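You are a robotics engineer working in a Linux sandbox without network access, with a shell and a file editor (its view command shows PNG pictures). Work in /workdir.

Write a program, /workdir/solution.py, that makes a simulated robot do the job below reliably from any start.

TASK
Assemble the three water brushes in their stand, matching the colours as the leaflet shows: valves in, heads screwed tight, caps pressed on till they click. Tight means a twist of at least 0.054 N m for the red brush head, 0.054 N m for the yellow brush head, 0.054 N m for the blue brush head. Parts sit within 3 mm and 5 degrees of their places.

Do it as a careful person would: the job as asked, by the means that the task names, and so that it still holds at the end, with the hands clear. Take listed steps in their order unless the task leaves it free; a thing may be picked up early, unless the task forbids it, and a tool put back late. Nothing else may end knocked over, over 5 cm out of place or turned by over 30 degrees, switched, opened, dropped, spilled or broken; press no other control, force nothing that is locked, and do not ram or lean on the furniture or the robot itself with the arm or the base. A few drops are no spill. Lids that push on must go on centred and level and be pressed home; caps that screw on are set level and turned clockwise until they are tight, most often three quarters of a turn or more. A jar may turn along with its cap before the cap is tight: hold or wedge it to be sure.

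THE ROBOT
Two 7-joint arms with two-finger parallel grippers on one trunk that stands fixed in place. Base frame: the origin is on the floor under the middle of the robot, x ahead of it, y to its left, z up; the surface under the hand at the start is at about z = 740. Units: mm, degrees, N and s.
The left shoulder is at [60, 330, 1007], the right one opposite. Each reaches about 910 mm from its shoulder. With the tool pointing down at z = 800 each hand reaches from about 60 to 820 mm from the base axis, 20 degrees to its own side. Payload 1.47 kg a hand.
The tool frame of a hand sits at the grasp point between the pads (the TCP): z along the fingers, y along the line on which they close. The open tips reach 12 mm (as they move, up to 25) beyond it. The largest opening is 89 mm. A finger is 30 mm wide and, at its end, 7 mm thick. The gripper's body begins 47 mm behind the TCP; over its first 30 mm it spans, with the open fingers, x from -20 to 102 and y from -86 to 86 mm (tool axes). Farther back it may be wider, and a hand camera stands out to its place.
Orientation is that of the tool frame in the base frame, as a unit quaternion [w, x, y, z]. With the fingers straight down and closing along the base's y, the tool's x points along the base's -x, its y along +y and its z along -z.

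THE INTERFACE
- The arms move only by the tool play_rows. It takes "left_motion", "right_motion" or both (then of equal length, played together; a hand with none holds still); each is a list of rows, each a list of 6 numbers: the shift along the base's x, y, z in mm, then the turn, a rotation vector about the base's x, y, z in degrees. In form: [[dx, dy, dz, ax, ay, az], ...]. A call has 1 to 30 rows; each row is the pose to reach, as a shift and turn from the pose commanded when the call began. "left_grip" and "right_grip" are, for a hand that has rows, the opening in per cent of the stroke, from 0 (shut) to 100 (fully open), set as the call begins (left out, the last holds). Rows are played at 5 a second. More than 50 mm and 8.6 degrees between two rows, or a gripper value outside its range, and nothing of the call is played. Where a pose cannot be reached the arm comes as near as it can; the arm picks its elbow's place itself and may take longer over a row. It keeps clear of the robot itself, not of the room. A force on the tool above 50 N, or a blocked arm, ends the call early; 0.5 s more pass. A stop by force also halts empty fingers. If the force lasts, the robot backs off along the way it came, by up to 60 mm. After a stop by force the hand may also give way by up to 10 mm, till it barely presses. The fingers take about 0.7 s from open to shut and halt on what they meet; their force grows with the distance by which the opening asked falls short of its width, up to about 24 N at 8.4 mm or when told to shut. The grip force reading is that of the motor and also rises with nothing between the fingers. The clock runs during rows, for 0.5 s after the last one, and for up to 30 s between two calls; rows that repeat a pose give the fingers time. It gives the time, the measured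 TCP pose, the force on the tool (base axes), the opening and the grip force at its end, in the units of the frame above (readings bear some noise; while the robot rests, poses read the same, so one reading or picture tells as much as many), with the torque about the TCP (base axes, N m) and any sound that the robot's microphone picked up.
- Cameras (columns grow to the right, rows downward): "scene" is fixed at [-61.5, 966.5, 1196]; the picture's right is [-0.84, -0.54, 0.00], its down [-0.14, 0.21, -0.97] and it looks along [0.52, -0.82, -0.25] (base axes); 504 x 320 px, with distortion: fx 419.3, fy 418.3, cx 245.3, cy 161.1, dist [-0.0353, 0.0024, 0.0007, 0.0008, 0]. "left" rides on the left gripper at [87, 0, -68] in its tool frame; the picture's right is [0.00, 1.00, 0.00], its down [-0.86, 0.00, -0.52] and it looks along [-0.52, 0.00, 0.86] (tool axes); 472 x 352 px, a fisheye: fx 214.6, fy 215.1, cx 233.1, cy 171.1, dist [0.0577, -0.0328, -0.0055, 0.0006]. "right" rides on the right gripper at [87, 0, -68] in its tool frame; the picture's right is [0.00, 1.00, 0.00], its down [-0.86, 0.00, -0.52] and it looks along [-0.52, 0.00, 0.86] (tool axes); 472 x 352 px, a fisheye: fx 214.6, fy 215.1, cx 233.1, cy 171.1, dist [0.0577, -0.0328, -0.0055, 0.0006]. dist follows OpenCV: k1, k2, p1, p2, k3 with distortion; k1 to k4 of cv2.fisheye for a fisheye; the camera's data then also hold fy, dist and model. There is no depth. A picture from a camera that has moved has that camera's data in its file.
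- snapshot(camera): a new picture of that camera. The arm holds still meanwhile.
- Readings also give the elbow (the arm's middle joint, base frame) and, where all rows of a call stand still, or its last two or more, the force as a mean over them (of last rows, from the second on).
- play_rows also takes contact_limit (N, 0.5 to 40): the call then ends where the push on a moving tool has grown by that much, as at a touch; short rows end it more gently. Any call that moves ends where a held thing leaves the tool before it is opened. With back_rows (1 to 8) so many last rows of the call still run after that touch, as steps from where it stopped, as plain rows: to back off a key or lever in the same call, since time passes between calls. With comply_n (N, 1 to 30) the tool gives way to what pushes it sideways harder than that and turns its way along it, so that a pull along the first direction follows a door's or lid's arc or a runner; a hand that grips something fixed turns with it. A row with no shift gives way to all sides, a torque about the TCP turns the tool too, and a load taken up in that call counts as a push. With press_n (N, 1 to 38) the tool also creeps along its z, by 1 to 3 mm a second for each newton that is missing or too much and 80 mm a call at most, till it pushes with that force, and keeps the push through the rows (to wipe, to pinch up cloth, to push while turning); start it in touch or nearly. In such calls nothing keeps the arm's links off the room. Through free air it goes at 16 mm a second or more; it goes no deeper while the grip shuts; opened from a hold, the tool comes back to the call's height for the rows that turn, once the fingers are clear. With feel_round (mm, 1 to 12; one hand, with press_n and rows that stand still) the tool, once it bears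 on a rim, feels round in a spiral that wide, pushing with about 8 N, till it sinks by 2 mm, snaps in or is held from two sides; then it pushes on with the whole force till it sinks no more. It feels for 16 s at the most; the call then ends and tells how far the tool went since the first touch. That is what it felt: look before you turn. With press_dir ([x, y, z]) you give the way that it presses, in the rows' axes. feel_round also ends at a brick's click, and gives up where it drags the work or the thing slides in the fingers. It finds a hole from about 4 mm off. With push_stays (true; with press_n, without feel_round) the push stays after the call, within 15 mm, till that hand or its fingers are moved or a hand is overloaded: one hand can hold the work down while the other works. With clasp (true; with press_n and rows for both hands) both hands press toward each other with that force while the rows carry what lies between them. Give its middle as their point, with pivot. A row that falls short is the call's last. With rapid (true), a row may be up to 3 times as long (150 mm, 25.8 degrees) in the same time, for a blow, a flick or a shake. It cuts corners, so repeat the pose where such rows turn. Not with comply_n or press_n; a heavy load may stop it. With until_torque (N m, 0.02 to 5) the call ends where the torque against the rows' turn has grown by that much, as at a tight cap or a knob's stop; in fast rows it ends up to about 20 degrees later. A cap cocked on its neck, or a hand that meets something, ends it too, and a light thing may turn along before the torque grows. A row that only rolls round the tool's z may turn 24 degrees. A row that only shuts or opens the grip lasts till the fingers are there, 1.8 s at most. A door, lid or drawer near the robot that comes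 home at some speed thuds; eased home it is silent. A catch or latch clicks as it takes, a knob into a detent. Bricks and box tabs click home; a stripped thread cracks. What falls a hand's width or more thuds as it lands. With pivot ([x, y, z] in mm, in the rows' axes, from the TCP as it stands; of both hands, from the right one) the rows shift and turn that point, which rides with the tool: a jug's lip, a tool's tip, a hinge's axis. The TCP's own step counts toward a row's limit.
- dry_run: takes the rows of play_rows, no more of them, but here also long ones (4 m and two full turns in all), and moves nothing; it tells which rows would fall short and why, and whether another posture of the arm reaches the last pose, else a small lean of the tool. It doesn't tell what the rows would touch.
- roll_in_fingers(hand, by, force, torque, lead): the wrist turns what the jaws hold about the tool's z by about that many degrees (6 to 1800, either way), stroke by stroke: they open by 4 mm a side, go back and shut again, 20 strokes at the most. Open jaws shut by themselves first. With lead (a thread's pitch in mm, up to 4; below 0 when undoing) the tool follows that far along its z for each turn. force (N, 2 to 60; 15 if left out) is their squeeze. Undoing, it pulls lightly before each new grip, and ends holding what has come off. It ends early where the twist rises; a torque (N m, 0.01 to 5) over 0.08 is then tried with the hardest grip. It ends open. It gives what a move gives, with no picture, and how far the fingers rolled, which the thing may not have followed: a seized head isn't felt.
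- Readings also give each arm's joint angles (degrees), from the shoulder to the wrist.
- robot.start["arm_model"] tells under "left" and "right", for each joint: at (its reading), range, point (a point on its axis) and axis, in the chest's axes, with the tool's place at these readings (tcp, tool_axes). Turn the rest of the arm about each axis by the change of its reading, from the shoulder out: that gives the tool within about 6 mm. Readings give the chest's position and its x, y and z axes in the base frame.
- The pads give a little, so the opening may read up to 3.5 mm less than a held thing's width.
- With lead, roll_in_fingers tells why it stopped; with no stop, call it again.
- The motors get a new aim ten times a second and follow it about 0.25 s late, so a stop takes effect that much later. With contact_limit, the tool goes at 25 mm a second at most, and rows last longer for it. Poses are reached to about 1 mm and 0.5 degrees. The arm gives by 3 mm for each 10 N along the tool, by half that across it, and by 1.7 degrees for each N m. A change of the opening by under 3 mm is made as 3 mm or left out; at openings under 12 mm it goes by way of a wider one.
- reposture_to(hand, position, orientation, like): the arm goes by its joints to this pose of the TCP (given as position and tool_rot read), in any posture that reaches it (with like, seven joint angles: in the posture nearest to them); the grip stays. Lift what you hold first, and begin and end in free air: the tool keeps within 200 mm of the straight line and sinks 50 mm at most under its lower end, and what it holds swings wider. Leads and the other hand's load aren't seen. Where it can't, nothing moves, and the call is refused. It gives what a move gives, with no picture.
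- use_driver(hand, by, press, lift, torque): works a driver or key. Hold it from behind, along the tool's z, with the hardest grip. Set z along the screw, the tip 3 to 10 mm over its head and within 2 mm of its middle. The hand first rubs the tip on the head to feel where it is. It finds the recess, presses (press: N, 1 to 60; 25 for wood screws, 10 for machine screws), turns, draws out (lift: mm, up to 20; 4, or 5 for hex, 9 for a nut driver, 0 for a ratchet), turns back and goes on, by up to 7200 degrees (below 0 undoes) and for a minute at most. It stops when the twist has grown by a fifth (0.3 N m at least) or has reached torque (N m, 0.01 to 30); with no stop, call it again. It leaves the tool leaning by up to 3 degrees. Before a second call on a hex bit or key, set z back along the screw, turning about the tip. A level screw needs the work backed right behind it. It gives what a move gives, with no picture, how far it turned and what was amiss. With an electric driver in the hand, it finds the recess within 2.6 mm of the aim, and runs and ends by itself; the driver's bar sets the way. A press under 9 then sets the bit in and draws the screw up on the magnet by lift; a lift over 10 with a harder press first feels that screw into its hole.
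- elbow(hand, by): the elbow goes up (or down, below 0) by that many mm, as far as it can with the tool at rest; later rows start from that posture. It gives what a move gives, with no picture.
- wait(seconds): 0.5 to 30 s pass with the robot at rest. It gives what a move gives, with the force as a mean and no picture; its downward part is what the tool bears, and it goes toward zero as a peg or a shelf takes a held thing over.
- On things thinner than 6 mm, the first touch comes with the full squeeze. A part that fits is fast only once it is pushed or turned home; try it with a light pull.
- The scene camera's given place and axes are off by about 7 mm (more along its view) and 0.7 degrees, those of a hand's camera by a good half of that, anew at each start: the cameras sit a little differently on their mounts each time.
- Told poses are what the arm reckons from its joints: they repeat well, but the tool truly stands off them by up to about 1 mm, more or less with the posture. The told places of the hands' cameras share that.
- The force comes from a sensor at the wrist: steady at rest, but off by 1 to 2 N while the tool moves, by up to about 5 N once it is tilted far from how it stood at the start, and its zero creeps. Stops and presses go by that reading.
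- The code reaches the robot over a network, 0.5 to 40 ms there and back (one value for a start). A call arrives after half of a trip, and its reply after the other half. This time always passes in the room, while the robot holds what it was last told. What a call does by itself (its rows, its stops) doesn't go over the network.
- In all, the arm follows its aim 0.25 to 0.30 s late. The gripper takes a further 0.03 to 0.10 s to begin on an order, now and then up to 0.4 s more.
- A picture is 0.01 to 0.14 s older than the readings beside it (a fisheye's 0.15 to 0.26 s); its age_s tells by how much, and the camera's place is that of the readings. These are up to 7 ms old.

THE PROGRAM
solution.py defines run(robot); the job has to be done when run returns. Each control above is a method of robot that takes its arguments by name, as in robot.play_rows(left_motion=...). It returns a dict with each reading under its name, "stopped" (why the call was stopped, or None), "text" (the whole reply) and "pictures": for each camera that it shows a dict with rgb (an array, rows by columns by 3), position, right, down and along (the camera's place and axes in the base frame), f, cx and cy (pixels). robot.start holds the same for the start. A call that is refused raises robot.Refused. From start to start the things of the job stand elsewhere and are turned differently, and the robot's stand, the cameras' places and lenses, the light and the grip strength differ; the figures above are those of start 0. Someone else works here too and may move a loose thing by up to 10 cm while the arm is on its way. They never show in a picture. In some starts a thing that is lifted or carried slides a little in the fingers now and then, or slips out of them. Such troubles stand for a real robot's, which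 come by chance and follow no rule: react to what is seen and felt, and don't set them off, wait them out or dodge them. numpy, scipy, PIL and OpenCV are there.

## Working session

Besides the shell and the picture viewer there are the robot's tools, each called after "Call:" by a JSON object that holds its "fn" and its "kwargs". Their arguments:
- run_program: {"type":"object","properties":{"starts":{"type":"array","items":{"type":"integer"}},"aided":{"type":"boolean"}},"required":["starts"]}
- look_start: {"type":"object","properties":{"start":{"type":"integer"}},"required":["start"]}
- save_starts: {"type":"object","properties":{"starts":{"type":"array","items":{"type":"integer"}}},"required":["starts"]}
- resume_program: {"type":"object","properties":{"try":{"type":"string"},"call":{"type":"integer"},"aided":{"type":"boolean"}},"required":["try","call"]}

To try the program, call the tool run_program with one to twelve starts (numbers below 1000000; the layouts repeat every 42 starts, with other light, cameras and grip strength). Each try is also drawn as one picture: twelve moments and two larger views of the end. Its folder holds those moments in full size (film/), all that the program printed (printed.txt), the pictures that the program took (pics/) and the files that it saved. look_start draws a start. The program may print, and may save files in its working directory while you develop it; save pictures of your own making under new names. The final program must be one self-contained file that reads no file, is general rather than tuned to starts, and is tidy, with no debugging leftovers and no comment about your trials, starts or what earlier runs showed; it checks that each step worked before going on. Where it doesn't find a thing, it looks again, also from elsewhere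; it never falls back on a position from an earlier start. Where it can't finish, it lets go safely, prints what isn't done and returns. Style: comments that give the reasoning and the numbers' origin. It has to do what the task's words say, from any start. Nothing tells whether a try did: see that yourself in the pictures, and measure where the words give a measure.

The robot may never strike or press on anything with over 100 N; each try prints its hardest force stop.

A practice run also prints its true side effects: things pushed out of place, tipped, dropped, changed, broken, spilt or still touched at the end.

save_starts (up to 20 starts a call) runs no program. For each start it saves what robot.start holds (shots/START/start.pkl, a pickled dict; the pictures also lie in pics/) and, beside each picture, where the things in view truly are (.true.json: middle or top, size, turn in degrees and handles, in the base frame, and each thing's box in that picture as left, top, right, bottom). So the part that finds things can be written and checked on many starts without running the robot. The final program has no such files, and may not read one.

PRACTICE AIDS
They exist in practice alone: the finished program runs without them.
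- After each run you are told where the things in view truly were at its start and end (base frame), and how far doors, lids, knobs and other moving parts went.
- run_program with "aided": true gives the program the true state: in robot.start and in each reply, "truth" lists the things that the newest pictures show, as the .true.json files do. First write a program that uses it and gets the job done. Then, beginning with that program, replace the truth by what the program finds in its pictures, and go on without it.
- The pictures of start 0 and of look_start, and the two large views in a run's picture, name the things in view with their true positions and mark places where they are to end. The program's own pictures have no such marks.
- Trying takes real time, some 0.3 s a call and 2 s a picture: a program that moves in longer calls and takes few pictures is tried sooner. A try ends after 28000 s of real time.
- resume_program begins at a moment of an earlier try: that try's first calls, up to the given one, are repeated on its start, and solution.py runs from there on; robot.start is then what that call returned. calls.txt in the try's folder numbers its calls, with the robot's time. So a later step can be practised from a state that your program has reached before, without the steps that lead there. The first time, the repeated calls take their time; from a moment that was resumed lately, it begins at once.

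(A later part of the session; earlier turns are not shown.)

```bash
cd /workdir && cat src/e_view.py src/f_fit.py src/g_find.py
```

```text
# ---------------------------------------------------------------- pictures

HUES = {"red": 0, "yellow": 46, "blue": 221}


def ramp(value, zero, one):
    return np.clip((value - zero) / (one - zero), 0, 1)


def sample(image, pixels):
    """The image at fractional pixels, given in an array of any shape."""
    flat = np.asarray(pixels, np.float32).reshape(1, -1, 2)
    values = [cv2.remap(image, flat[:, at:at + 32000], None, cv2.INTER_LINEAR, borderMode=cv2.BORDER_REPLICATE)
              for at in range(0, flat.shape[1], 32000)]   # OpenCV limits a map's sides
    return np.hstack(values).reshape(np.shape(pixels)[:-1] + image.shape[2:])


class View:
    """A picture of a hand's fisheye camera, with the place that it was taken from."""

    def __init__(self, picture, hand):
        self.hand, self.told_tool, self.opening = hand, hand.told_pose, hand.opening
        axes = np.column_stack([picture["right"], picture["down"], picture["along"]])
        # The camera's place is reckoned from the tool's, so that what is seen and where the tool goes agree.
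        self.told = Pose(self.told_tool(CAMERA.p), Rotation.from_matrix(axes).as_matrix())
        self.focal, self.centre = np.array([picture["f"], picture["fy"]]), np.array([picture["cx"], picture["cy"]])
        self.lens = picture["dist"]
        self.rgb, self.maps, self.carried = picture["rgb"], {}, []

    @property
    def pose(self):
        return Pose(self.told(self.hand.mount.p) + self.hand.bias, self.told.R @ self.hand.mount.R)

    @property
    def tool(self):
        return self.told_tool + self.hand.bias

    def project(self, points, pose=None):
        x, y, z = (pose or self.pose).local(np.reshape(points, (-1, 3))).T
        out = np.sqrt(x * x + y * y) + 1e-9
        off_axis = np.minimum(np.arctan2(out, z), 1.4)
        t, (k1, k2, k3, k4) = off_axis * off_axis, self.lens
        stretch = off_axis * (1 + t * (k1 + t * (k2 + t * (k3 + t * k4)))) / out
        pixels = np.array([x * stretch * self.focal[0] + self.centre[0], y * stretch * self.focal[1] + self.centre[1]]).T
        return pixels.reshape(np.shape(points)[:-1] + (2,))

    def scale(self, point):
        """Pixels per mm at a point."""
        return self.focal[0] / np.linalg.norm(point - self.pose.p)

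    def map(self, name):
        if name not in self.maps:
            self.maps[name] = self.make_map(name).astype(np.float32)
        return self.maps[name]

    def at(self, name, points):
        return sample(self.map(name), self.project(points))

    def make_map(self, name):
        """How much each pixel is like a material, from 0 to 1. With the table taken as neutral, the plastics have
        a saturation of 0.5 to 0.8; the wood has hue 33 and saturation 0.35."""
        if name == "rgb":
            return self.rgb / self.hand.white
        if name == "free":
            return self.free_pixels()
        hue, saturation, value = cv2.split(cv2.cvtColor(cv2.GaussianBlur(self.map("rgb"), (0, 0), 0.6), cv2.COLOR_RGB2HSV))
        saturation = saturation * value / (value + 6)   # the hue of nearly black pixels is only grain
        if name in HUES:
            off = np.abs((hue - HUES[name] + 180) % 360 - 180)
            strength = ramp(saturation + 0.014 * np.minimum(hue - 40, 12), 0.42, 0.58) if name == "yellow" \
                else ramp(saturation, 0.18, 0.45)
            # Closing fills the glint that runs along a round part.
            return cv2.morphologyEx(ramp(off, 24, 12) * strength, cv2.MORPH_CLOSE, np.ones((3, 3), np.uint8))
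        if name == "wood":
            return ramp(np.abs(hue - 31), 16, 8) * ramp(saturation, 0.1, 0.26)
        if name == "colourful":
            return ramp(saturation, 0.12, 0.35)
        if name == "hole":
            return -np.log(value + 4)
        # The black valves are darker or greyer than whatever is round them, in light and in shadow alike.
        blackness = -np.log(value + 4) - 2.5 * np.minimum(saturation, 0.3)
        size = int(np.clip(26 * self.focal[0] / max(self.told.p[2] - BOARD_TOP, 1), 15, 45))
        standing_out = cv2.morphologyEx(blackness, cv2.MORPH_TOPHAT, np.ones((size, size), np.uint8))
        dark = ramp(standing_out, 0.15, 0.65) * ramp(saturation, 0.3, 0.16) * ramp(value / np.percentile(value, 85), 0.8, 0.55)
        # Blue blurred into wood looks grey too.
        return dark * (1 - cv2.dilate(self.map("blue"), np.ones((5, 5), np.uint8)))

    def cover(self, held):
        """From now on the part in the fingers counts as a piece of the hand."""
        self.carried = [held.pose(vertices) for vertices, _ in held.pieces()]
        self.maps.pop("free", None)

    def free_pixels(self):
        """1 inside the lens's circle wherever the hand itself is not in the way."""
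        height, width = self.rgb.shape[:2]
        u, v = np.meshgrid(np.arange(width), np.arange(height))
        free = (np.hypot(u - self.centre[0], v - self.centre[1]) < 1.05 * self.focal[0]).astype(np.uint8)
        free[:2], free[int(self.centre[1] + 0.62 * self.focal[1]):] = 0, 0
        for vertices in finger_boxes(self.opening) + self.carried:
            cv2.fillConvexPoly(free, cv2.convexHull(self.project(self.tool(vertices)).round().astype(np.int32)), 0)
        return cv2.erode(free, np.ones((3, 3), np.uint8))


# ---------------------------------------------------------------- laying a known shape over its edges in pictures

def outline(pieces, pose, view):
    """The visible outline of convex pieces stacked along z: points in their axes, outward normals, and materials."""
    eye = pose.local(view.pose.p)
    axes = frame(np.mean([vertices.mean(axis=0) for vertices, _ in pieces], axis=0) - eye, unit([1, 0.37, 0.11]))

    def flat(points):   # as a pinhole camera that looks straight at the thing would see it
        v = (points - eye) @ axes
        return v[:, :2] / v[:, 2:]

    loops = [vertices[cv2.convexHull(flat(vertices).astype(np.float32), returnPoints=False).ravel()] for vertices, _ in pieces]
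    loops = [np.vstack([loop, loop[:1]]) for loop in loops]
    depth = [np.abs(vertices[:, 2].mean() - eye[2]) for vertices, _ in pieces]
    points, normals, materials = [], [], []
    for i, loop in enumerate(loops):
        along = np.r_[0, np.cumsum(np.linalg.norm(np.diff(view.project(pose(loop)), axis=0), axis=1))]
        steps = np.arange(0.5, along[-1], 2.0)
        here, ahead = (np.column_stack([np.interp(s, along, loop[:, k]) for k in range(3)]) for s in (steps, steps + 0.4))
        for j, other in enumerate(loops):
            if j != i and (depth[j] < depth[i] or pieces[j][1] == pieces[i][1]):
                rim = flat(other)
                outward = unit(np.diff(rim, axis=0) + 1e-12)[:, ::-1] * [1, -1]
                shown = ((flat(here)[:, None] - rim[:-1]) * outward).sum(axis=2).max(axis=1) > 0.5 / view.focal[0]
                here, ahead = here[shown], ahead[shown]
        points.append(here)
        normals.append(unit(view.project(pose(ahead)) - view.project(pose(here)) + 1e-9)[:, ::-1] * [1, -1])
        materials += [pieces[i][1]] * len(here)
    return np.vstack(points), np.vstack(normals), np.array(materials, object)


def edges(view, pixels, normals, materials, reach):
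    """Along each normal, the offset of the nearest strong edge that has the material inside, and how clear it is."""
    steps = np.arange(-reach - 2, reach + 2.1, 0.5)
    lines = pixels[:, None] + steps[:, None] * normals[:, None]
    rgb = sample(view.map("rgb"), lines)
    slope = np.zeros(lines.shape[:2])
    slope[:, 1:-1] = np.linalg.norm(rgb[:, 2:] - rgb[:, :-2], axis=2) / (rgb.mean(axis=(1, 2))[:, None] + 25)
    right_way = np.full_like(slope, 0.4)
    for material in set(materials) - {None}:
        likeness = sample(view.map(material), lines[materials == material])
        right_way[materials == material, 4:-4] = np.clip(likeness[:, :-8] - likeness[:, 8:], 0.02, 1)
    merit = np.sqrt(slope) * right_way * np.exp(-0.7 * (steps / reach) ** 2)
    merit[:, 1:-1] *= (slope[:, 1:-1] >= slope[:, 2:]) & (slope[:, 1:-1] >= slope[:, :-2])
    rows, best = np.arange(len(pixels)), merit[:, 4:-4].argmax(axis=1) + 4
    before, peak, after = (slope[rows, best + k] for k in (-1, 0, 1))
    offset = steps[best] + 0.25 * np.clip((before - after) / (before - 2 * peak + after - 1e-9), -2, 2)
    return offset, ramp(peak, 0.04, 0.14) * right_way[rows, best] * (merit[rows, best] > 0)


def shows(view, points, solids):
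    """Which points are hidden neither by the hand nor by the given solids."""
    shown = view.at("free", points) > 0.99
    for solid in solids:
        shown &= ~solid.blocks(points, view.pose.p)
    return shown


def fit(pieces, pose, views, slack, pivot=np.zeros(3), reach=5.0, solids=(), masked=True):
    """Moves a shape until its outline lies on edges in all views. Slack tells how far (one sigma: mm along, then
    degrees about, its own axes) the given pose may be off at the pivot; reach is the first search's, in pixels.
    Returns the pose, and the share of the outline that then has an edge."""
    def moved(change):
        R = turn(change[3:], 1.0)
        return pose @ Pose(pivot + change[:3] - R @ pivot, R)

    change, slack, support = np.zeros(6), np.maximum(slack, 1e-3), 0.0
    for radius in np.round(2 * np.geomspace(reach, 1.5, int(np.log2(reach) * 2))) / 2:
        now = moved(change)
        slopes, offsets, clear = [np.zeros((0, 6))], [[]], [[]]
        for view in views:
            points, normals, materials = outline(pieces, now, view)
            keep = shows(view, now(points), solids) if masked and len(points) else np.ones(len(points), bool)
            if keep.any():
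                points, normals = points[keep], normals[keep]
                pixels, *shifted = view.project(now(points) + np.vstack([np.zeros(3), 0.1 * pose.R.T])[:, None])
                offset, clearness = edges(view, pixels, normals, materials[keep], radius)
                per_mm = ((shifted - pixels) * normals).sum(axis=2).T / 0.1
                slopes.append(np.hstack([per_mm, np.radians(np.cross((now(points) - now(pivot)) @ pose.R, per_mm))]))
                offsets.append(offset)
                clear.append(clearness)
        J, offsets, clear = np.vstack(slopes), np.concatenate(offsets), np.concatenate(clear)
        if not len(offsets):
            break
        step = np.zeros(6)
        for width in (radius, radius / 2, radius / 3):   # reweighting lets go of edges that belong to other things
            weights = clear / (1 + ((offsets - J @ step) / width) ** 2) ** 2
            step = np.linalg.solve((J.T * weights) @ J + np.diag(slack ** -2), (J.T * weights) @ offsets - change / slack ** 2)
        change = change + step
        support = float((ramp(clear, 0, 0.35) * ramp(np.abs(offsets - J @ step), 1.4, 0.6)).mean())
    return moved(change), support


def best_fit(pieces, poses, *arguments):
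    """A fit from each of several first guesses; a later guess has to be clearly better than the first."""
    fits = [fit(pieces, pose, *arguments) for pose in poses]
    best = max(fits, key=lambda result: result[1])
    return best if best[1] > fits[0][1] + 0.04 else fits[0]


# ---------------------------------------------------------------- finding the fixtures

class Plan:
    """The work area from above, on a grid with x down the rows and y along them."""
    LOW, HIGH = np.array([250.0, -660.0]), np.array([990.0, 600.0])

    def __init__(self, views, z, step=2.0):
        self.views, self.step = views, step
        x, y = np.meshgrid(*(np.arange(a, b, step) for a, b in zip(self.LOW, self.HIGH)), indexing="ij")
        self.points = np.dstack([x, y, np.full_like(x, z)])
        self.pixels = [view.project(self.points) for view in views]
        # A near view counts for more than a far one.
        self.weights = [(sample(view.map("free"), pixels) > 0.99) * (300 / np.linalg.norm(self.points - view.pose.p, axis=2)) ** 3
                        for view, pixels in zip(views, self.pixels)]

    def layers(self, name):
        return [sample(view.map(name), pixels) for view, pixels in zip(self.views, self.pixels)]

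    def mean(self, name):
        total = sum(weight * layer for weight, layer in zip(self.weights, self.layers(name)))
        return (total / (sum(self.weights) + 0.01)).astype(np.float32)

    def spots(self, name, inner, outer):
        """How much a disc of the material stands out from a ring that begins at the outer radius."""
        reach = int((outer + 4) / self.step)
        radius = self.step * np.hypot(*np.mgrid[-reach:reach + 1, -reach:reach + 1])
        disc, around = radius <= inner, (radius >= outer) & (radius <= outer + 4)
        return cv2.filter2D(self.mean(name), -1, disc / disc.sum() - around / around.sum())

    def peaks(self, score, apart, least, most):
        """The best (score, point) pairs that lie apart."""
        score, found = score.copy(), []
        while len(found) < most and score.max() > least:
            at = np.unravel_index(score.argmax(), score.shape)
            found.append((float(score[at]), self.points[at]))
            cv2.circle(score, (int(at[1]), int(at[0])), int(apart / self.step), -1, -1)
        return found


def table_colour(views):
    """The table fills most of a view from high up, so the median tint of its well-lit pixels is the table's."""
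    pixels = np.concatenate([view.rgb[20:200:4, 100:380:4].reshape(-1, 3) for view in views]).astype(float)
    pixels = pixels[(pixels.max(axis=1) < 250) & (pixels.max(axis=1) > 50)]
    return 3 * np.median(pixels / pixels.sum(axis=1, keepdims=True), axis=0)


def stand_marks(world):
    """The dots, and the mouths of the sockets that are still empty."""
    marks = [(ring(DOT_RADIUS, DOT_HEIGHT, x, DOT_OFFSET), colour) for colour, x in world.slots.items()]
    return marks + [(corners([x, 0, 0], [*SOCKET_SIZE, 0]), "dark") for colour, x in world.slots.items() if not world.built[colour]]


def dot_rows(view):
    """Where one view shows a red, a yellow and a blue dot in a row at the sockets' pitch, as (stand, slots) pairs."""
    plan = Plan([view], STAND_TOP)
    for dots in itertools.product(*(plan.peaks(plan.spots(colour, 6, 10), 15, 0.15, 6) for colour in COLOURS)):
        for order, sign in itertools.product(((0, 1, 2), (1, 0, 2), (0, 2, 1)), (1, -1)):
            a, b, c = (dots[i][1] for i in order)
            if np.linalg.norm(a + c - 2 * b) < 10 and abs(np.linalg.norm(c - a) - 2 * SOCKET_PITCH) < 9:
                R = frame(Z, sign * (c - a))
                yield (Pose((a + b + c) / 3 - DOT_OFFSET * R[:, 1], R),
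                       {COLOURS[i]: sign * (place - 1) * SOCKET_PITCH for place, i in enumerate(order)})


def find_stand(world, views):
    """Takes the row of dots that the most views bear out; the leaflet's print has such rows too. Each view gets
    its own fit, since a camera may not be calibrated yet. Tells if the stand was found."""
    options = []
    for pose, slots in itertools.chain(*map(dot_rows, views)):
        if slots == world.slots or not world.slots:
            trial = copy.copy(world)
            trial.stand, trial.slots = pose, slots
            fits = [fit(stand_marks(trial), pose, [view], [8, 8, 0, 0, 0, 3], reach=9, solids=trial.brush_solids()) for view in views]
            options.append((sum(support ** 3 for _, support in fits), fits, slots))
    if not options or max(option[0] for option in options) < 0.5:
        return False
    _, fits, world.slots = max(options, key=lambda option: option[0])
    world.stand = max(zip(fits, views), key=lambda pair: pair[0][1] ** 2 * pair[1].scale(pair[0][0].p))[0][0]
    return True


def calibrate(hand, far, near):
    """Finds how the camera sits on the hand: the dots must be in the same place from every view. What is left of
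    the stand's height is the arm's bias. Tells if all near views agree, which they don't if the stand was moved."""
    world = hand.cell.world

    def unpack(x):
        return Pose(x[:3], turn(x[3:6], 1.0)), world.stand.nudged(np.r_[x[6:9], 0, 0, x[9]])

    def misses(x):   # in units of the 0.4 mm that the arm's pose is good to; the mount is good to 4 mm and 0.6 degrees
        mount, stand = unpack(x)
        return np.concatenate([(view.project(stand(dot), view.told @ mount) - pixel) / view.scale(stand.p) / 0.4
                               for view, dot, pixel in sightings] + [x[:3] / 4, x[3:6] / 0.6])

    for _ in range(2):   # the first round's mount helps to find the dots that it missed
        sightings = []
        for view, (colour, x) in itertools.product(far + near, world.slots.items()):
            dot = Pose(world.stand([x, DOT_OFFSET, DOT_HEIGHT]), world.stand.R)
            if shows(view, dot(ring(DOT_RADIUS + 2)), []).all():
                seen, support = fit([(ring(DOT_RADIUS), colour)], dot, [view], [8, 8, 0, 0, 0, 0], reach=min(13, 8 * view.scale(dot.p)))
                if support > 0.8:
                    sightings.append((view, [x, DOT_OFFSET, DOT_HEIGHT], view.project(seen.p)))
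        if len(sightings) < 6:
            return False
        solution = least_squares(misses, np.zeros(10), loss="soft_l1", f_scale=2)
        hand.mount, stand = unpack(solution.x)
        world.stand = Pose([*stand.p[:2], STAND_TOP], stand.R)
        hand.bias = world.stand.p - stand.p
        for view in far + near:
            view.maps.pop("free")
    sizes = np.linalg.norm(solution.fun[:-6].reshape(-1, 2), axis=1)
    agreeing = [view for (view, _, _), size in zip(sightings, sizes) if size < 6]
    return len(near) >= 4 and all(view in agreeing for view in near)


def find_boards(views):
    """Squares of wood with bare table round them; the edges on top tell rails from pegs, and which way they run."""
    plan = Plan(views, BOARD_TOP, 4.0)
    wood = np.maximum(plan.mean("wood"), 0.6 * plan.mean("colourful"))
    yaws, scores = np.arange(0, 90, 3), []
    for yaw in yaws:
        out = np.abs(grid(range(-42, 43), range(-42, 43)) * plan.step @ turn(Z, yaw)[:2, :2]).max(axis=1).reshape(85, 85) - Board.SIZE / 2
        inside, outside = (out < 0) & (out > -30), (out > 0) & (out < 16)
        scores.append(cv2.filter2D(wood, -1, inside / inside.sum() - outside / outside.sum()))
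    boards = []
    for _, point in plan.peaks(np.max(scores, axis=0), 190, 0.5, 2):
        row, column = np.round((point[:2] - plan.LOW) / plan.step).astype(int)
        pose = Pose(point, turn(Z, yaws[np.argmax([score[row, column] for score in scores])]))
        near = sorted(views, key=lambda view: -view.scale(point))[:3]
        pose, _ = fit(Board(pose, False).pieces()[:1], pose, near, [4, 4, 0, 0, 0, 3])
        options = [Board(pose.nudged([0, 0, 0, 0, 0, yaw]), railed) for railed in (True, False) for yaw in (0, 90, 180, 270)]
        boards.append(max(options, key=lambda board: fit(board.pieces()[1:], board.pose, near, np.zeros(6), reach=1.5)[1]))
    return boards


def find_leaflet(views):
    """The leaning plane on which the print looks the same from all views, and the stretch of it that has print."""
    prints = []
    for view in views:
        grey = np.log(view.map("rgb").min(axis=2) + 15)
        prints.append((cv2.GaussianBlur(grey, (0, 0), 1.3) - cv2.GaussianBlur(grey, (0, 0), 6)).clip(-0.15, 0.15) * view.map("free"))

    def sheet(x, yaw):
        return Pose([x, 0, TABLE], turn(Z, yaw) @ turn(Y, LEAFLET_LEAN) @ np.column_stack([-Y, Z, -X]))

    def agreement(x, yaw, step):
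        across = np.arange(-500, 500, step)
        points = sheet(x, yaw)(grid(across, np.arange(45, 150, step), [0]))
        layers = np.array([sample(image, view.project(points)) for image, view in zip(prints, views)])
        return across, (layers.sum(axis=0) ** 2 - (layers ** 2).sum(axis=0)).reshape(len(across), -1).sum(axis=1)

    best = max(grid(np.arange(620, 940, 8), np.arange(-12, 13, 3)), key=lambda place: agreement(*place, 9)[1].sum())
    best = max(best + grid(np.arange(-8, 9, 2), np.arange(-3, 3.1, 0.75)), key=lambda place: agreement(*place, 5)[1].sum())
    across, printed = agreement(*best, 2)
    printed = np.sqrt(np.maximum(printed, 0))
    width = int(LEAFLET_SIZE[0] / 2) - 10   # the print has a margin of 10 mm
    middle = across[np.convolve(printed, np.ones(width), "same").argmax()]
    # The print is lopsided, so the sheet's own edges have the last word.
    paper = [(corners([0, LEAFLET_SIZE[1] / 2, 0], [*LEAFLET_SIZE, 0]), None)]
    fits = [fit(paper, sheet(*best).nudged([middle + shift, 0, 0, 0, 0, 0]), views, [6, 1, 1, 0, 0.5, 0], reach=3)
            for shift in range(-36, 37, 8)]
    return max(fits, key=lambda result: result[1])[0]


def find_clutter(world, views):
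    """Boxes over whatever else is big and colourful. Its height isn't seen, so it is taken as that of a folded shirt."""
    plan = Plan(views, TABLE + 10, 6.0)
    strange = plan.mean("colourful") > 0.6
    points = plan.points.reshape(-1, 3)
    for solid in world.solids():
        if solid not in world.clutter:
            strange &= solid.distance(points).reshape(strange.shape) > 8
    strange &= plan.mean("wood") < 0.4
    strange = cv2.morphologyEx(strange.astype(np.uint8), cv2.MORPH_OPEN, np.ones((6, 6), np.uint8))
    boxes = []
    for row in range(0, len(strange), 5):   # strips of 30 mm follow the outline closely enough
        ends = np.flatnonzero(np.diff(np.r_[0, strange[row:row + 5].max(axis=0), 0].astype(int))).reshape(-1, 2)
        for first, last in plan.LOW[1] + (ends - 0.5) * plan.step:
            middle = np.array([plan.LOW[0] + (row + 2) * plan.step, (first + last) / 2, TABLE + 15])
            if could_lie_at(world, middle):
                boxes.append(Solid(Pose(middle, np.eye(3)), [15, (last - first) / 2, 15]))
                if last - first > 60:
                    boxes.append(Solid(Pose(middle + 30 * Z, np.eye(3)), [15, (last - first) / 2 - 25, 20]))
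    return boxes
```

```bash
cd /workdir && cat src/h_parts.py src/i_plan.py src/j_survey.py
```

```text
# ---------------------------------------------------------------- finding the parts

# The stretches of each part that show its colour, as (from, to, radius).
SHOWN = {"barrel": [(0, 90, 9.5), (90, 102, 6.5)], "valve": [(0, 10, 3.6), (10, 21, 5.7)],
         "head": [(0, 27, 10)], "cap": [(0, 49, 9.5)]}
LYING_HEIGHT = {"barrel": 7.5, "valve": 5.7, "head": 10.0, "cap": 9.6}


def material_of(kind, colour):
    return "dark" if kind == "valve" else colour


def likeness(kind, colour, middles, axes, views):
    """For many poses at once: how well the part's colour fills its shape, and stops at its sides and at both ends."""
    stretches, total, weight = SHOWN[kind], 0.0, 1e-6
    for view in views:
        scale = view.scale(middles[0])
        margin, ray = max(2.5, 1.8 / scale), unit(middles - view.pose.p)
        side = unit(np.cross(axes, ray) + 1e-6)
        along, end_on = np.cross(ray, side), np.abs((axes * ray).sum(axis=1))[:, None, None]
        (bottom, _, low), (_, top, high) = stretches[0], stretches[-1]
        # Probes as (along the axis, to the side, past an end's face as it is seen, and a plain margin past that).
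        groups = [[(z, k * r, 0, 0) for a, b, r in stretches for z in np.linspace(a + 2, b - 2, (b - a) // 8 + 2) for k in (-0.6, 0, 0.6)],
                  [(z, k * (r + margin), 0, 0) for a, b, r in stretches for z in np.linspace(a + 3, b - 3, (b - a) // 8 + 2) for k in (-1, 1)],
                  [(bottom, k * low, -low, -margin) for k in (-0.5, 0, 0.5)], [(top, k * high, high, margin) for k in (-0.5, 0, 0.5)]]
        means, seen = [], []
        for group in groups:
            z, out, face, past = np.array(group).T[:, None, :, None]
            pixels = view.project(middles[:, None] + (z - MIDDLE[kind]) * axes[:, None] + out * side[:, None] + (face * end_on + past) * along[:, None])
            free = sample(view.map("free"), pixels)
            means.append((sample(view.map(material_of(kind, colour)), pixels) * free).sum(axis=1) / (free.sum(axis=1) + 1e-6))
            seen.append(free.mean(axis=1))
        share = np.mean(seen, axis=0) ** 4 * scale ** 2
        total = total + share * (means[0] - 0.5 * means[1] - 0.3 * means[2] - 0.3 * means[3])
        weight = weight + share
    return total / (weight + 0.02)


def lay(kind, middle, axis):
    """The pose of a part with its x level."""
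    R = frame(axis, np.cross(Z, axis) + 1e-6 * Y)
    return Pose(middle - MIDDLE[kind] * R[:, 2], R)


def unrest(kind, middles, axes, supports):
    """A penalty for poses that float, sink into their support, or lean: nearly all parts lie flat or stand."""
    down = (axes * axes[:, 2:] - Z)[:, None]
    z, radius = np.array([(z, min(r, LYING_HEIGHT[kind])) for a, b, r in SHOWN[kind] for z in np.linspace(a, b, (b - a) // 6 + 1)]).T
    underside = (middles[:, None] + (z - MIDDLE[kind])[:, None] * axes[:, None] + radius[:, None] * down).reshape(-1, 3)
    gaps = np.min([underside[:, 2] - TABLE] + [solid.distance(underside) for solid in supports], axis=0)
    gap = gaps.reshape(len(middles), -1).min(axis=1)
    return 0.02 * np.clip(gap - 1, 0, 10) + 0.05 * np.maximum(-gap - 1, 0) + 0.2 * np.abs(axes[:, 2]) * np.linalg.norm(axes[:, :2], axis=1)


def search(world, kind, colour, point, views, spread):
    """The likeliest pose near a point, lying, leaning or standing, as (likeness, middle, axis)."""
    supports = [solid for board in world.boards for solid in board.solids() if solid.distance(point[None])[0] < SHOWN[kind][-1][1] / 2 + spread + 10]
    ways = [heading(yaw) for yaw in range(0, 180 if kind in ("head", "cap") else 360, 20)]
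    poses = [(point + [x, y, z], way) for x, y in grid(*[np.linspace(-spread, spread, 4)] * 2) for z in (-9, 0, 9) for way in ways + [Z]]
    middles, axes = np.array(poses).transpose(1, 0, 2)
    rng, size = np.random.default_rng(0), np.array([[spread / 3, spread / 3, 3.5], [0.2, 0.2, 0.2]])
    for round_ in range(6):   # each round scatters new poses round the best ones, less widely than the last
        scores = likeness(kind, colour, middles, axes, views) - unrest(kind, middles, axes, supports)
        order = np.argsort(-scores)[:10]
        best = scores[order[0]], middles[order[0]], axes[order[0]]
        if best[0] < 0.15 + 0.05 * round_:
            break
        noise = rng.normal(size=(2, 160, 3)) * size[:, None]
        noise[:, :10], noise[1, 80:, 2] = 0, 0
        middles, axes = np.tile(middles[order], (16, 1)) + noise[0], unit(np.tile(axes[order], (16, 1)) + noise[1])
        size *= 0.68
    return best


def closed_end(cap, views):
    """Above 0 if the cap's top looks like its closed end, which has an opaque band of fuller colour than the tube."""
    votes = 0.0
    for view in views:
        facing = frame(cap.pose.axis, view.pose.p - cap.middle)
        points = np.array([[cap.pose(z * Z) + 9.5 * facing @ heading(around) for around in (-50, -30, -10, 10, 30, 50)]
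                           for z in (LENGTH["cap"] - 2.2, LENGTH["cap"] - 8, 2.2, 8)])
        rgb = view.at("rgb", points)
        fullness = np.log(np.ptp(rgb, axis=2) + 5)
        if view.at("free", points).min() > 0.99:
            side_on = np.linalg.norm(np.cross(cap.pose.axis, unit(view.pose.p - cap.middle)))
            votes += np.median(fullness[0] - fullness[1] - fullness[2] + fullness[3]) * (side_on * view.scale(cap.middle)) ** 2
    return votes


def nose_end(head, views, solids):
    """Above 0 if the head's top looks like its nose: the end that faces a camera is white there, or else a dark bore."""
    votes = 0.0
    for view in views:
        toward = unit(view.pose.p - head.middle)
        facing, end_on = frame(head.pose.axis, toward), toward @ head.pose.axis
        face = head.middle + np.sign(end_on) * MIDDLE["head"] * head.pose.axis + np.outer([-3, 0, 3], facing[:, 1])
        wall = np.array([head.middle + 10 * facing @ heading(around) for around in (-45, -20, 20, 45)])
        if shows(view, np.vstack([face, wall]), solids).all():
            whiter = np.log((np.median(view.at("rgb", face).min(axis=1)) + 5) / (np.median(view.at("rgb", wall).min(axis=1)) + 5))
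            pixels = 10 * abs(end_on) * view.scale(head.middle)   # half the face's width, as it is seen
            votes += np.sign(end_on) * np.clip(whiter - 0.25, -0.4, 0.4) * ramp(pixels, 2, 8)
    return votes


def trace(part, views, solids=()):
    """The part moved onto its edges, and their support. One that nearly lies flat or stands straight does so exactly."""
    kind, pivot = part.kind, MIDDLE[part.kind] * Z
    pose, _ = fit(part.pieces(), part.pose, views, [3, 2, 3, 7, 10, 3], pivot, max(3.0, 4 * views[0].scale(part.middle)), solids)
    slant, nearly = angle(pose.axis, Z), 14 if kind == "valve" else 5
    slack = [2, 2, 2, 5, 5, 3]
    if abs(slant - 90) < nearly:
        pose, slack = lay(kind, pose(pivot), pose.axis * [1, 1, 0]), [2, 2, 2, 0, 5, 0]
    elif abs(slant - 90) > 90 - nearly:
        pose, slack = lay(kind, pose(pivot), Z * np.sign(pose.axis[2])), [2, 2, 2, 0, 0, 0]
    pose, support = fit(part.pieces(), pose, views, slack, pivot, 2.5, solids)
    return part.at(pose), support


def identify(kind, colour, middle, axis, views, solids=()):
    """Fits the part both ways round, and returns the better one with its edges' support."""
    options, ways = [], [axis, -axis]
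    if kind == "valve":   # so stubby that its colour says little about its slant
        level = unit(axis * [1, 1, 0] + 1e-6 * X)
        ways = [Z] + [level * sign * np.cos(slant) + Z * np.sin(slant) for sign in (1, -1) for slant in (-0.7, 0, 0.7)]
        ways = [way for way in ways if abs(way @ axis) > 0.6]
    for way in ways:
        shift = (way - axis) * (MIDDLE[kind] - SHOWN[kind][-1][1] / 2)
        part, support = trace(Part(kind, colour, lay(kind, middle + shift, way)), views, solids)
        if kind == "cap":
            hint = closed_end(part, views)
        elif kind == "head":
            hint = nose_end(part, views, solids) + fit(part.pieces()[1:], part.pose, views, [0.5, 0.5, 1, 3, 3, 0], MIDDLE[kind] * Z, 2, solids)[1]
        else:
            hint = 0.5 * likeness(kind, colour, part.middle[None], part.pose.axis[None], views)[0]
        slanted = abs(part.pose.axis[2]) * np.linalg.norm(part.pose.axis[:2])
        options.append((support + hint - 0.3 * slanted, support, part))
    options.sort(key=lambda option: -option[0])
    options[0][2].sure = options[0][0] - options[1][0]
    return options[0][2], options[0][1]


def could_lie_at(world, point):
    """False for the leaflet's print and the stand's dots and sockets, which look much like parts."""
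    on_leaflet = world.leaflet.local(point)
    in_stand = np.abs(world.stand.local(point) - STAND_OFFSET * Y)[:2] < STAND_SIZE[:2] / 2
    return not (abs(on_leaflet[0]) < LEAFLET_SIZE[0] / 2 and on_leaflet[2] < 0) and not in_stand.all()


def overlap(part, other):
    cores = part.pose(np.outer(np.linspace(3, SHOWN[part.kind][-1][1] - 3, 8), Z))
    return min(solid.distance(cores).min() for solid in other.solids()) < 1


def nearest_views(world, views, point, count):
    """The nearest views that have the point in sight."""
    views = [view for view in views if shows(view, point[None], world.fixtures())[0]]
    return sorted(views, key=lambda view: -view.scale(point))[:count]


def find_parts(world, views, wanted):
    """Looks over the whole table for the wanted (kind, colour) pairs; the best matches get their places first."""
    plan, options = Plan(views, BOARD_TOP + 9), []
    for kind, colour in dict.fromkeys(wanted):
        spots = plan.spots("dark", 4, 10) if kind == "valve" else plan.spots(colour, 7, 18)
        points = [point for _, point in plan.peaks(spots, 14 if kind == "valve" else 22, 0.15, 40) if could_lie_at(world, point)]
        sights = [(point, nearest_views(world, views, point, 3)) for point in points[:14 if kind == "valve" else 8]]
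        guesses = [(*search(world, kind, colour, point, near, 24 if kind == "barrel" else 9), near) for point, near in sights if near]
        parts = []
        for score, middle, axis, near in sorted(guesses, key=lambda guess: -guess[0]):
            if score > 0.4 and len(parts) <= wanted.count((kind, colour)) and could_lie_at(world, middle) \
                    and all(np.linalg.norm(middle - part.middle) > 7 for part in parts):
                part, support = identify(kind, colour, middle, axis, near, world.fixtures())
                parts.append(part)
                options.append((score + 0.5 * support, part))
    found, missing = [], list(wanted)
    for score, part in sorted(options, key=lambda option: -option[0]):
        if (part.kind, part.colour) in missing and not any(overlap(part, other) or overlap(other, part) for other in found):
            missing.remove((part.kind, part.colour))
            found.append(part)
            part.score = score
    return found


# ---------------------------------------------------------------- choosing how to hold a part

WIDTH = {"barrel": 20.0, "valve": 11.4, "head": 20.0, "cap": 19.0}
# The stretch of each part's axis that the pads may bear on, and the length of it that makes a good hold.
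BEARING = {"barrel": (52, 87, 18), "valve": (10, 19, 8), "head": (0, 26, 16), "cap": (12, 47, 16)}
PAD_LENGTH = 32.0
# Heights of a part's foot over its seat: where it meets the brush or the stand, and where it is let go.
ENTRY = {"barrel": 28.0, "valve": 10.0, "head": 24.0, "cap": 36.0}
REST = {"barrel": 0.0, "valve": 0.0, "head": 6.0, "cap": 0.0}
BELOW = {"barrel": None, "valve": "barrel", "head": "valve", "cap": "head"}


def tool_on_part(kind, pitch, side, out, along):
    """The tool in a part's axes, with the hand on the part's +y side. Pitch is 0 for a hand that comes along the
    axis from the top, and 90 for one square to it. Side 1 has the camera toward the top. The fingertips' middle is
    so far out from the axis and along it."""
    fingers = turn(X, -pitch) @ -Z
    return Pose(out * Y + along * Z - tip_depth(WIDTH[kind]) * fingers, frame(fingers, side * (turn(X, -pitch) @ -Y)))


def rooms(points, shifts, solids):
    """The least gap of the points to the solids and the table, for each of many shifts."""
    moved = (points + shifts[:, None]).reshape(-1, 3)
    return np.min([moved[:, 2] - TABLE] + [solid.distance(moved) for solid in solids], axis=0).reshape(len(shifts), -1).min(axis=1)


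@functools.lru_cache(maxsize=None)
def holds(kind, pitch, to_put):
    """The ways that the pads can bear on a part at a pitch, as rows of (out, along, merit). A hold that is to put
    the part in must reach past its axis, and keep the fingers off what the part goes into."""
    first, last, enough = BEARING[kind]
    table = grid([0], np.arange(-9, 7.1, 0.75 if pitch else 3), np.arange(first - 10, last + 13, 1 if kind == "valve" else 2))
    tool = tool_on_part(kind, pitch, 1, 0, 0)
    x, _, z = tool.local(np.outer(np.arange(first + 0.5, last), Z) - table[:, None]).transpose(2, 0, 1)
    back = tip_depth(WIDTH[kind]) - z
    inside = np.minimum(np.minimum(FINGER_HALF_WIDTH - np.abs(x), PAD_LENGTH - back) + 3, back + (0 if to_put else 3))
    bearing = ramp(inside, 0, 3).sum(axis=1) / enough
    merit = np.minimum(bearing, 1) + 0.015 * np.minimum(inside.max(axis=1), 7) - 0.008 * np.abs(x.mean(axis=1))
    usable = bearing > 0.4
    if to_put:
        world = World()
        world.stand, world.slots = Pose(STAND_TOP * Z, np.eye(3)), {"red": 0.0}
        world.built["red"], world.tight = list(SHAPES)[:list(SHAPES).index(kind)], {"red"}
        fingers = (world.seat(kind, "red") @ tool)(finger_balls(WIDTH[kind])[:, :3]) + Z * REST[kind]
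        merit -= 0.2 * (rooms(fingers, table, world.solids()) < 1)
        usable &= rooms(fingers + Z * (3 if kind == "valve" else 0), table, world.solids()) > 1   # a valve is pressed home later
    return np.column_stack([table[:, 1:], merit])[usable]


def near(solids, point, within):
    return [solid for solid in solids if solid.distance(point[None])[0] < within]


class Grasp:
    """A tool pose on a part, the part in tool axes, the opening to come down with, and how good all that is."""

    def __init__(self, tool, held, opening, merit):
        self.tool, self.held, self.opening, self.merit = tool, held, opening, merit


def best_hold(table, pose, tool, width, opening, solids):
    """Of the holds at one pitch and roll, the best that leaves the fingers 1.2 mm of room, as (merit, out, along)."""
    fingers = tool(np.vstack([finger_balls(opening), finger_balls(width)])[:, :3])
    tips = fingers.reshape(2, -1, 14, 3)[[0, 1], :, [2, 0]].reshape(-1, 3)   # outer edges when open, inner when shut
    # The tips' edges alone sift out most holds; the rest are tried with the whole fingers and the tips' way down.
    for points in (tips, np.vstack([fingers] + [tips + Z * up for up in (7, 14, 21)])):
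        room = rooms(points, table[:, :2] @ pose.R[:, 1:].T, solids)
        merits = table[:, 2] + 0.07 * np.minimum(room, 3)
        order = [i for i in np.argsort(-merits) if room[i] >= 1.2][:14]
        if not order:
            return None
        best, table = (merits[order[0]], *table[order[0], :2]), table[order]
    return best


def grasps(world, part, to_put=True):
    """Grasps that leave the fingers and the palm room, the best first."""
    kind, width = part.kind, WIDTH[part.kind]
    solids = near(world.solids(skip=[part]), part.middle, 260)
    close = near(solids, part.middle, 40 + LENGTH[kind] / 2)
    standing = abs(part.pose.axis[2]) > 0.7
    rolls = (0, 180) if kind == "barrel" else range(0, 360, 15) if standing else (0, 12, -12, 22, -22, 32, -32)
    pitches = (0, 20, 35, 45, 60, 70, 80, 90) + (() if to_put else (105, 120, 135, 160, 180))
    found = []
    for pitch, roll, opening in itertools.product(pitches, rolls, (width + 9, width + 4)):
        pose = part.pose.nudged([0, 0, 0, 0, 0, roll])
        tool = pose @ tool_on_part(kind, pitch, 1, 0, 0)
        hold = tool.axis[2] < -0.55 and len(holds(kind, pitch, to_put)) and best_hold(holds(kind, pitch, to_put), pose, tool, width, opening, close)
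        for side in (1, -1) if hold else ():
            grip = tool_on_part(kind, pitch, side, *hold[1:])
            room = clearance(placed(palm_balls(opening), pose @ grip), solids + part.solids())
            if room >= 4 and (pitch or side == 1):
                # A hand that is nearly upright at the table and slants down at the stand has most room in both
                # places; with its camera on the top's side, it looks down on what the part goes into.
                awkward = (0.004 * pitch if standing else 0.009 * abs(pitch - 70) + 0.005 * abs(roll)) \
                    + 0.25 * (side < 0) + 0.15 * (opening < width + 5) + 0.02 * max(10 - room, 0)
                found.append(Grasp(pose @ grip, Part(kind, part.colour, grip.inverse()), opening, hold[0] - awkward))
    return sorted(found, key=lambda grasp: -grasp.merit)


def postures_along(hand, poses, opening, solids):
    """(cost, joints at the first pose) for poses that are passed in straight moves, or None."""
    palm = palm_balls(opening)
    found = hand.posture(poses[-1], solids, need=3, tool_balls=palm)
    if found:
        cost, joints = found
        for pose in poses[-2::-1]:
            joints = hand.arm.solve(pose, joints, margin=10)
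            if joints is None or hand.room(joints, solids, palm) < 3:
                return None
        return cost, joints
    return None


def approach(held, seat, aside):
    """The tool's poses for putting a part in: drawn back and aside, so that neither the fingers nor the part hide
    the place; over the place; and home."""
    home = seat @ held.pose.inverse()
    over = home + Z * (ENTRY[held.kind] + 12)
    return over + (home.R @ [0, 42 * aside, -45] + 8 * Z), over, home + Z * REST[held.kind]


def plan_put(hand, held, colour):
    """The joints to begin from, the seat's turn about its axis and the side to look from, or None. Only a barrel's
    turn is bound."""
    world, options = hand.cell.world, []
    others = world.solids(skip_brush=colour)
    balls = np.vstack([finger_balls(WIDTH[held.kind] + 12), palm_balls(WIDTH[held.kind] + 12)])
    for yaw, aside in grid((0, 180) if held.kind == "barrel" else range(0, 360, 15), (-1, 1)):
        seat = world.seat(held.kind, colour).nudged([0, 0, 0, 0, 0, yaw])
        poses = approach(held, seat, aside)
        room = min(clearance(placed(balls, poses[2]), others),
                   *(clearance(placed(np.vstack([balls, held.balls()]), poses[0].toward(poses[1], share)), others) for share in (0, 0.5, 1)))
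        if room >= 4:
            hidden = any(solid.blocks(seat(ENTRY[held.kind] * Z)[None], poses[0](CAMERA.p))[0] for solid in world.brush_solids(but=colour))
            awkward = angle(seat.R[:, 1], (hand.arm.points[0] - seat.p) * [1, 1, 0])
            options.append((awkward - 3 * min(room, 18) + 60 * hidden, yaw, aside, poses))
    for _, yaw, aside, poses in sorted(options, key=lambda option: option[0])[:16]:
        found = postures_along(hand, poses, WIDTH[held.kind], world.solids())
        if found:
            return found[1], yaw, aside
    return None


HOVER = 55.0   # a part that is so far under the fingertips shows above them in the picture


def plan_pick(hand, part, colour=None):
    """The best grasp that the arm can make, and that can put the part into that colour's place if one is given,
    with the joints to hover over it. None if there is none."""
    world, can_put, options = hand.cell.world, {}, []
    solids = world.solids(skip=[part])
    for grasp in grasps(world, part, colour is not None)[:60]:
        if options and grasp.merit < options[0][0]:
            break
        slant = tuple(grasp.held.pose.axis.round(2))
        if can_put.get(slant, True):
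            found = postures_along(hand, [grasp.tool + HOVER * Z, grasp.tool], grasp.opening, solids)
            if found and slant not in can_put:
                can_put[slant] = colour is None or plan_put(hand, grasp.held, colour) is not None
            if found and can_put[slant]:
                options.append((grasp.merit - 0.0004 * found[0], grasp, found[1]))
                options.sort(key=lambda option: -option[0])
                if len(options) == 4:
                    break
    return options[0][1:] if options else None


# ---------------------------------------------------------------- getting to know the table

# Places of the camera (y toward the hand's own side), and how far the fingers lean forward there. The first three see
# that half of the table from three directions; the others look again, lower and from elsewhere.
SURVEY = [((470, 370, 1080), 40), ((470, 90, 1080), 40), ((680, 230, 1060), 32)]
SURVEY_AGAIN = [((330, 250, 1050), 30), ((560, 480, 1000), 35), ((600, 20, 1040), 30), ((730, 400, 1000), 35)]
EVERY_PART = [(kind, colour) for kind in ("barrel", "head", "cap") for colour in COLOURS] + [("valve", None)] * 3


def survey(hand, places=SURVEY):
    """Pictures of the table from high up, with the fingers shut so that they hide little."""
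    hand.other.park()
    hand.grip(0)
    views = []
    for eye, lean in places:
        R = frame(turn(Y, -lean) @ -Z, X)
        try:
            hand.reach(Pose(np.array(eye) * [1, hand.side, 1] - R @ CAMERA.p, R))
            views.append(hand.picture())
        except Trouble as trouble:
            print(trouble)
    return views


def circle_stand(hand):
    """Pictures of the dots with the hand turned and tilted in turn; only that tells its camera's offset from theirs."""
    middle, views = hand.cell.world.stand([0, DOT_OFFSET / 2, 0]), []
    outward = heading_of(middle - hand.arm.points[0])
    for yaw, lean, height in ((0, 55, 75), (-115, 0, 60), (0, 0, 100), (115, 0, 60)):
        # Leaning outward gives the arm more reach, and a higher place more room.
        for more, higher, share in grid((0, 20, 35), (0, 40), (1, 0.8)):
            R = turn(Z, outward) @ turn(Y, -max(lean, more)) @ turn(Z, yaw * share) @ frame(-Z, X)
            ray = R @ turn(Y, 13) @ CAMERA.axis
            eye = middle + ray * (height + higher + (R @ CAMERA.p)[2]) / ray[2]
            try:
                hand.reach(Pose(eye - R @ CAMERA.p, R))
            except Trouble:
                continue
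            views.append(hand.picture())
            break
    return views


def seek_stand(hand, views=None):
    """Finds the stand in the given survey or a new one, else from other places. Returns the views that show it."""
    views = views or survey(hand)
    if not find_stand(hand.cell.world, views):
        views = survey(hand, SURVEY_AGAIN)
        if not find_stand(hand.cell.world, views):
            raise Trouble("the stand isn't found")
    return views


def explore(cell):
    """Finds the fixtures, measures both cameras' mounts on the stand's dots, and then finds the parts."""
    world, views = cell.world, []
    for hand in cell.hands.values():
        own = survey(hand)
        hand.white = table_colour(own)
        world.leaflet = world.leaflet or find_leaflet(own)
        for _ in range(3):
            own = seek_stand(hand, own)
            if calibrate(hand, own, circle_stand(hand)):
                break
            own = survey(hand)
        views += own
    world.leaflet, world.boards = find_leaflet(views), find_boards(views)
    world.loose = find_parts(world, views, EVERY_PART)
    world.clutter = find_clutter(world, views)
```

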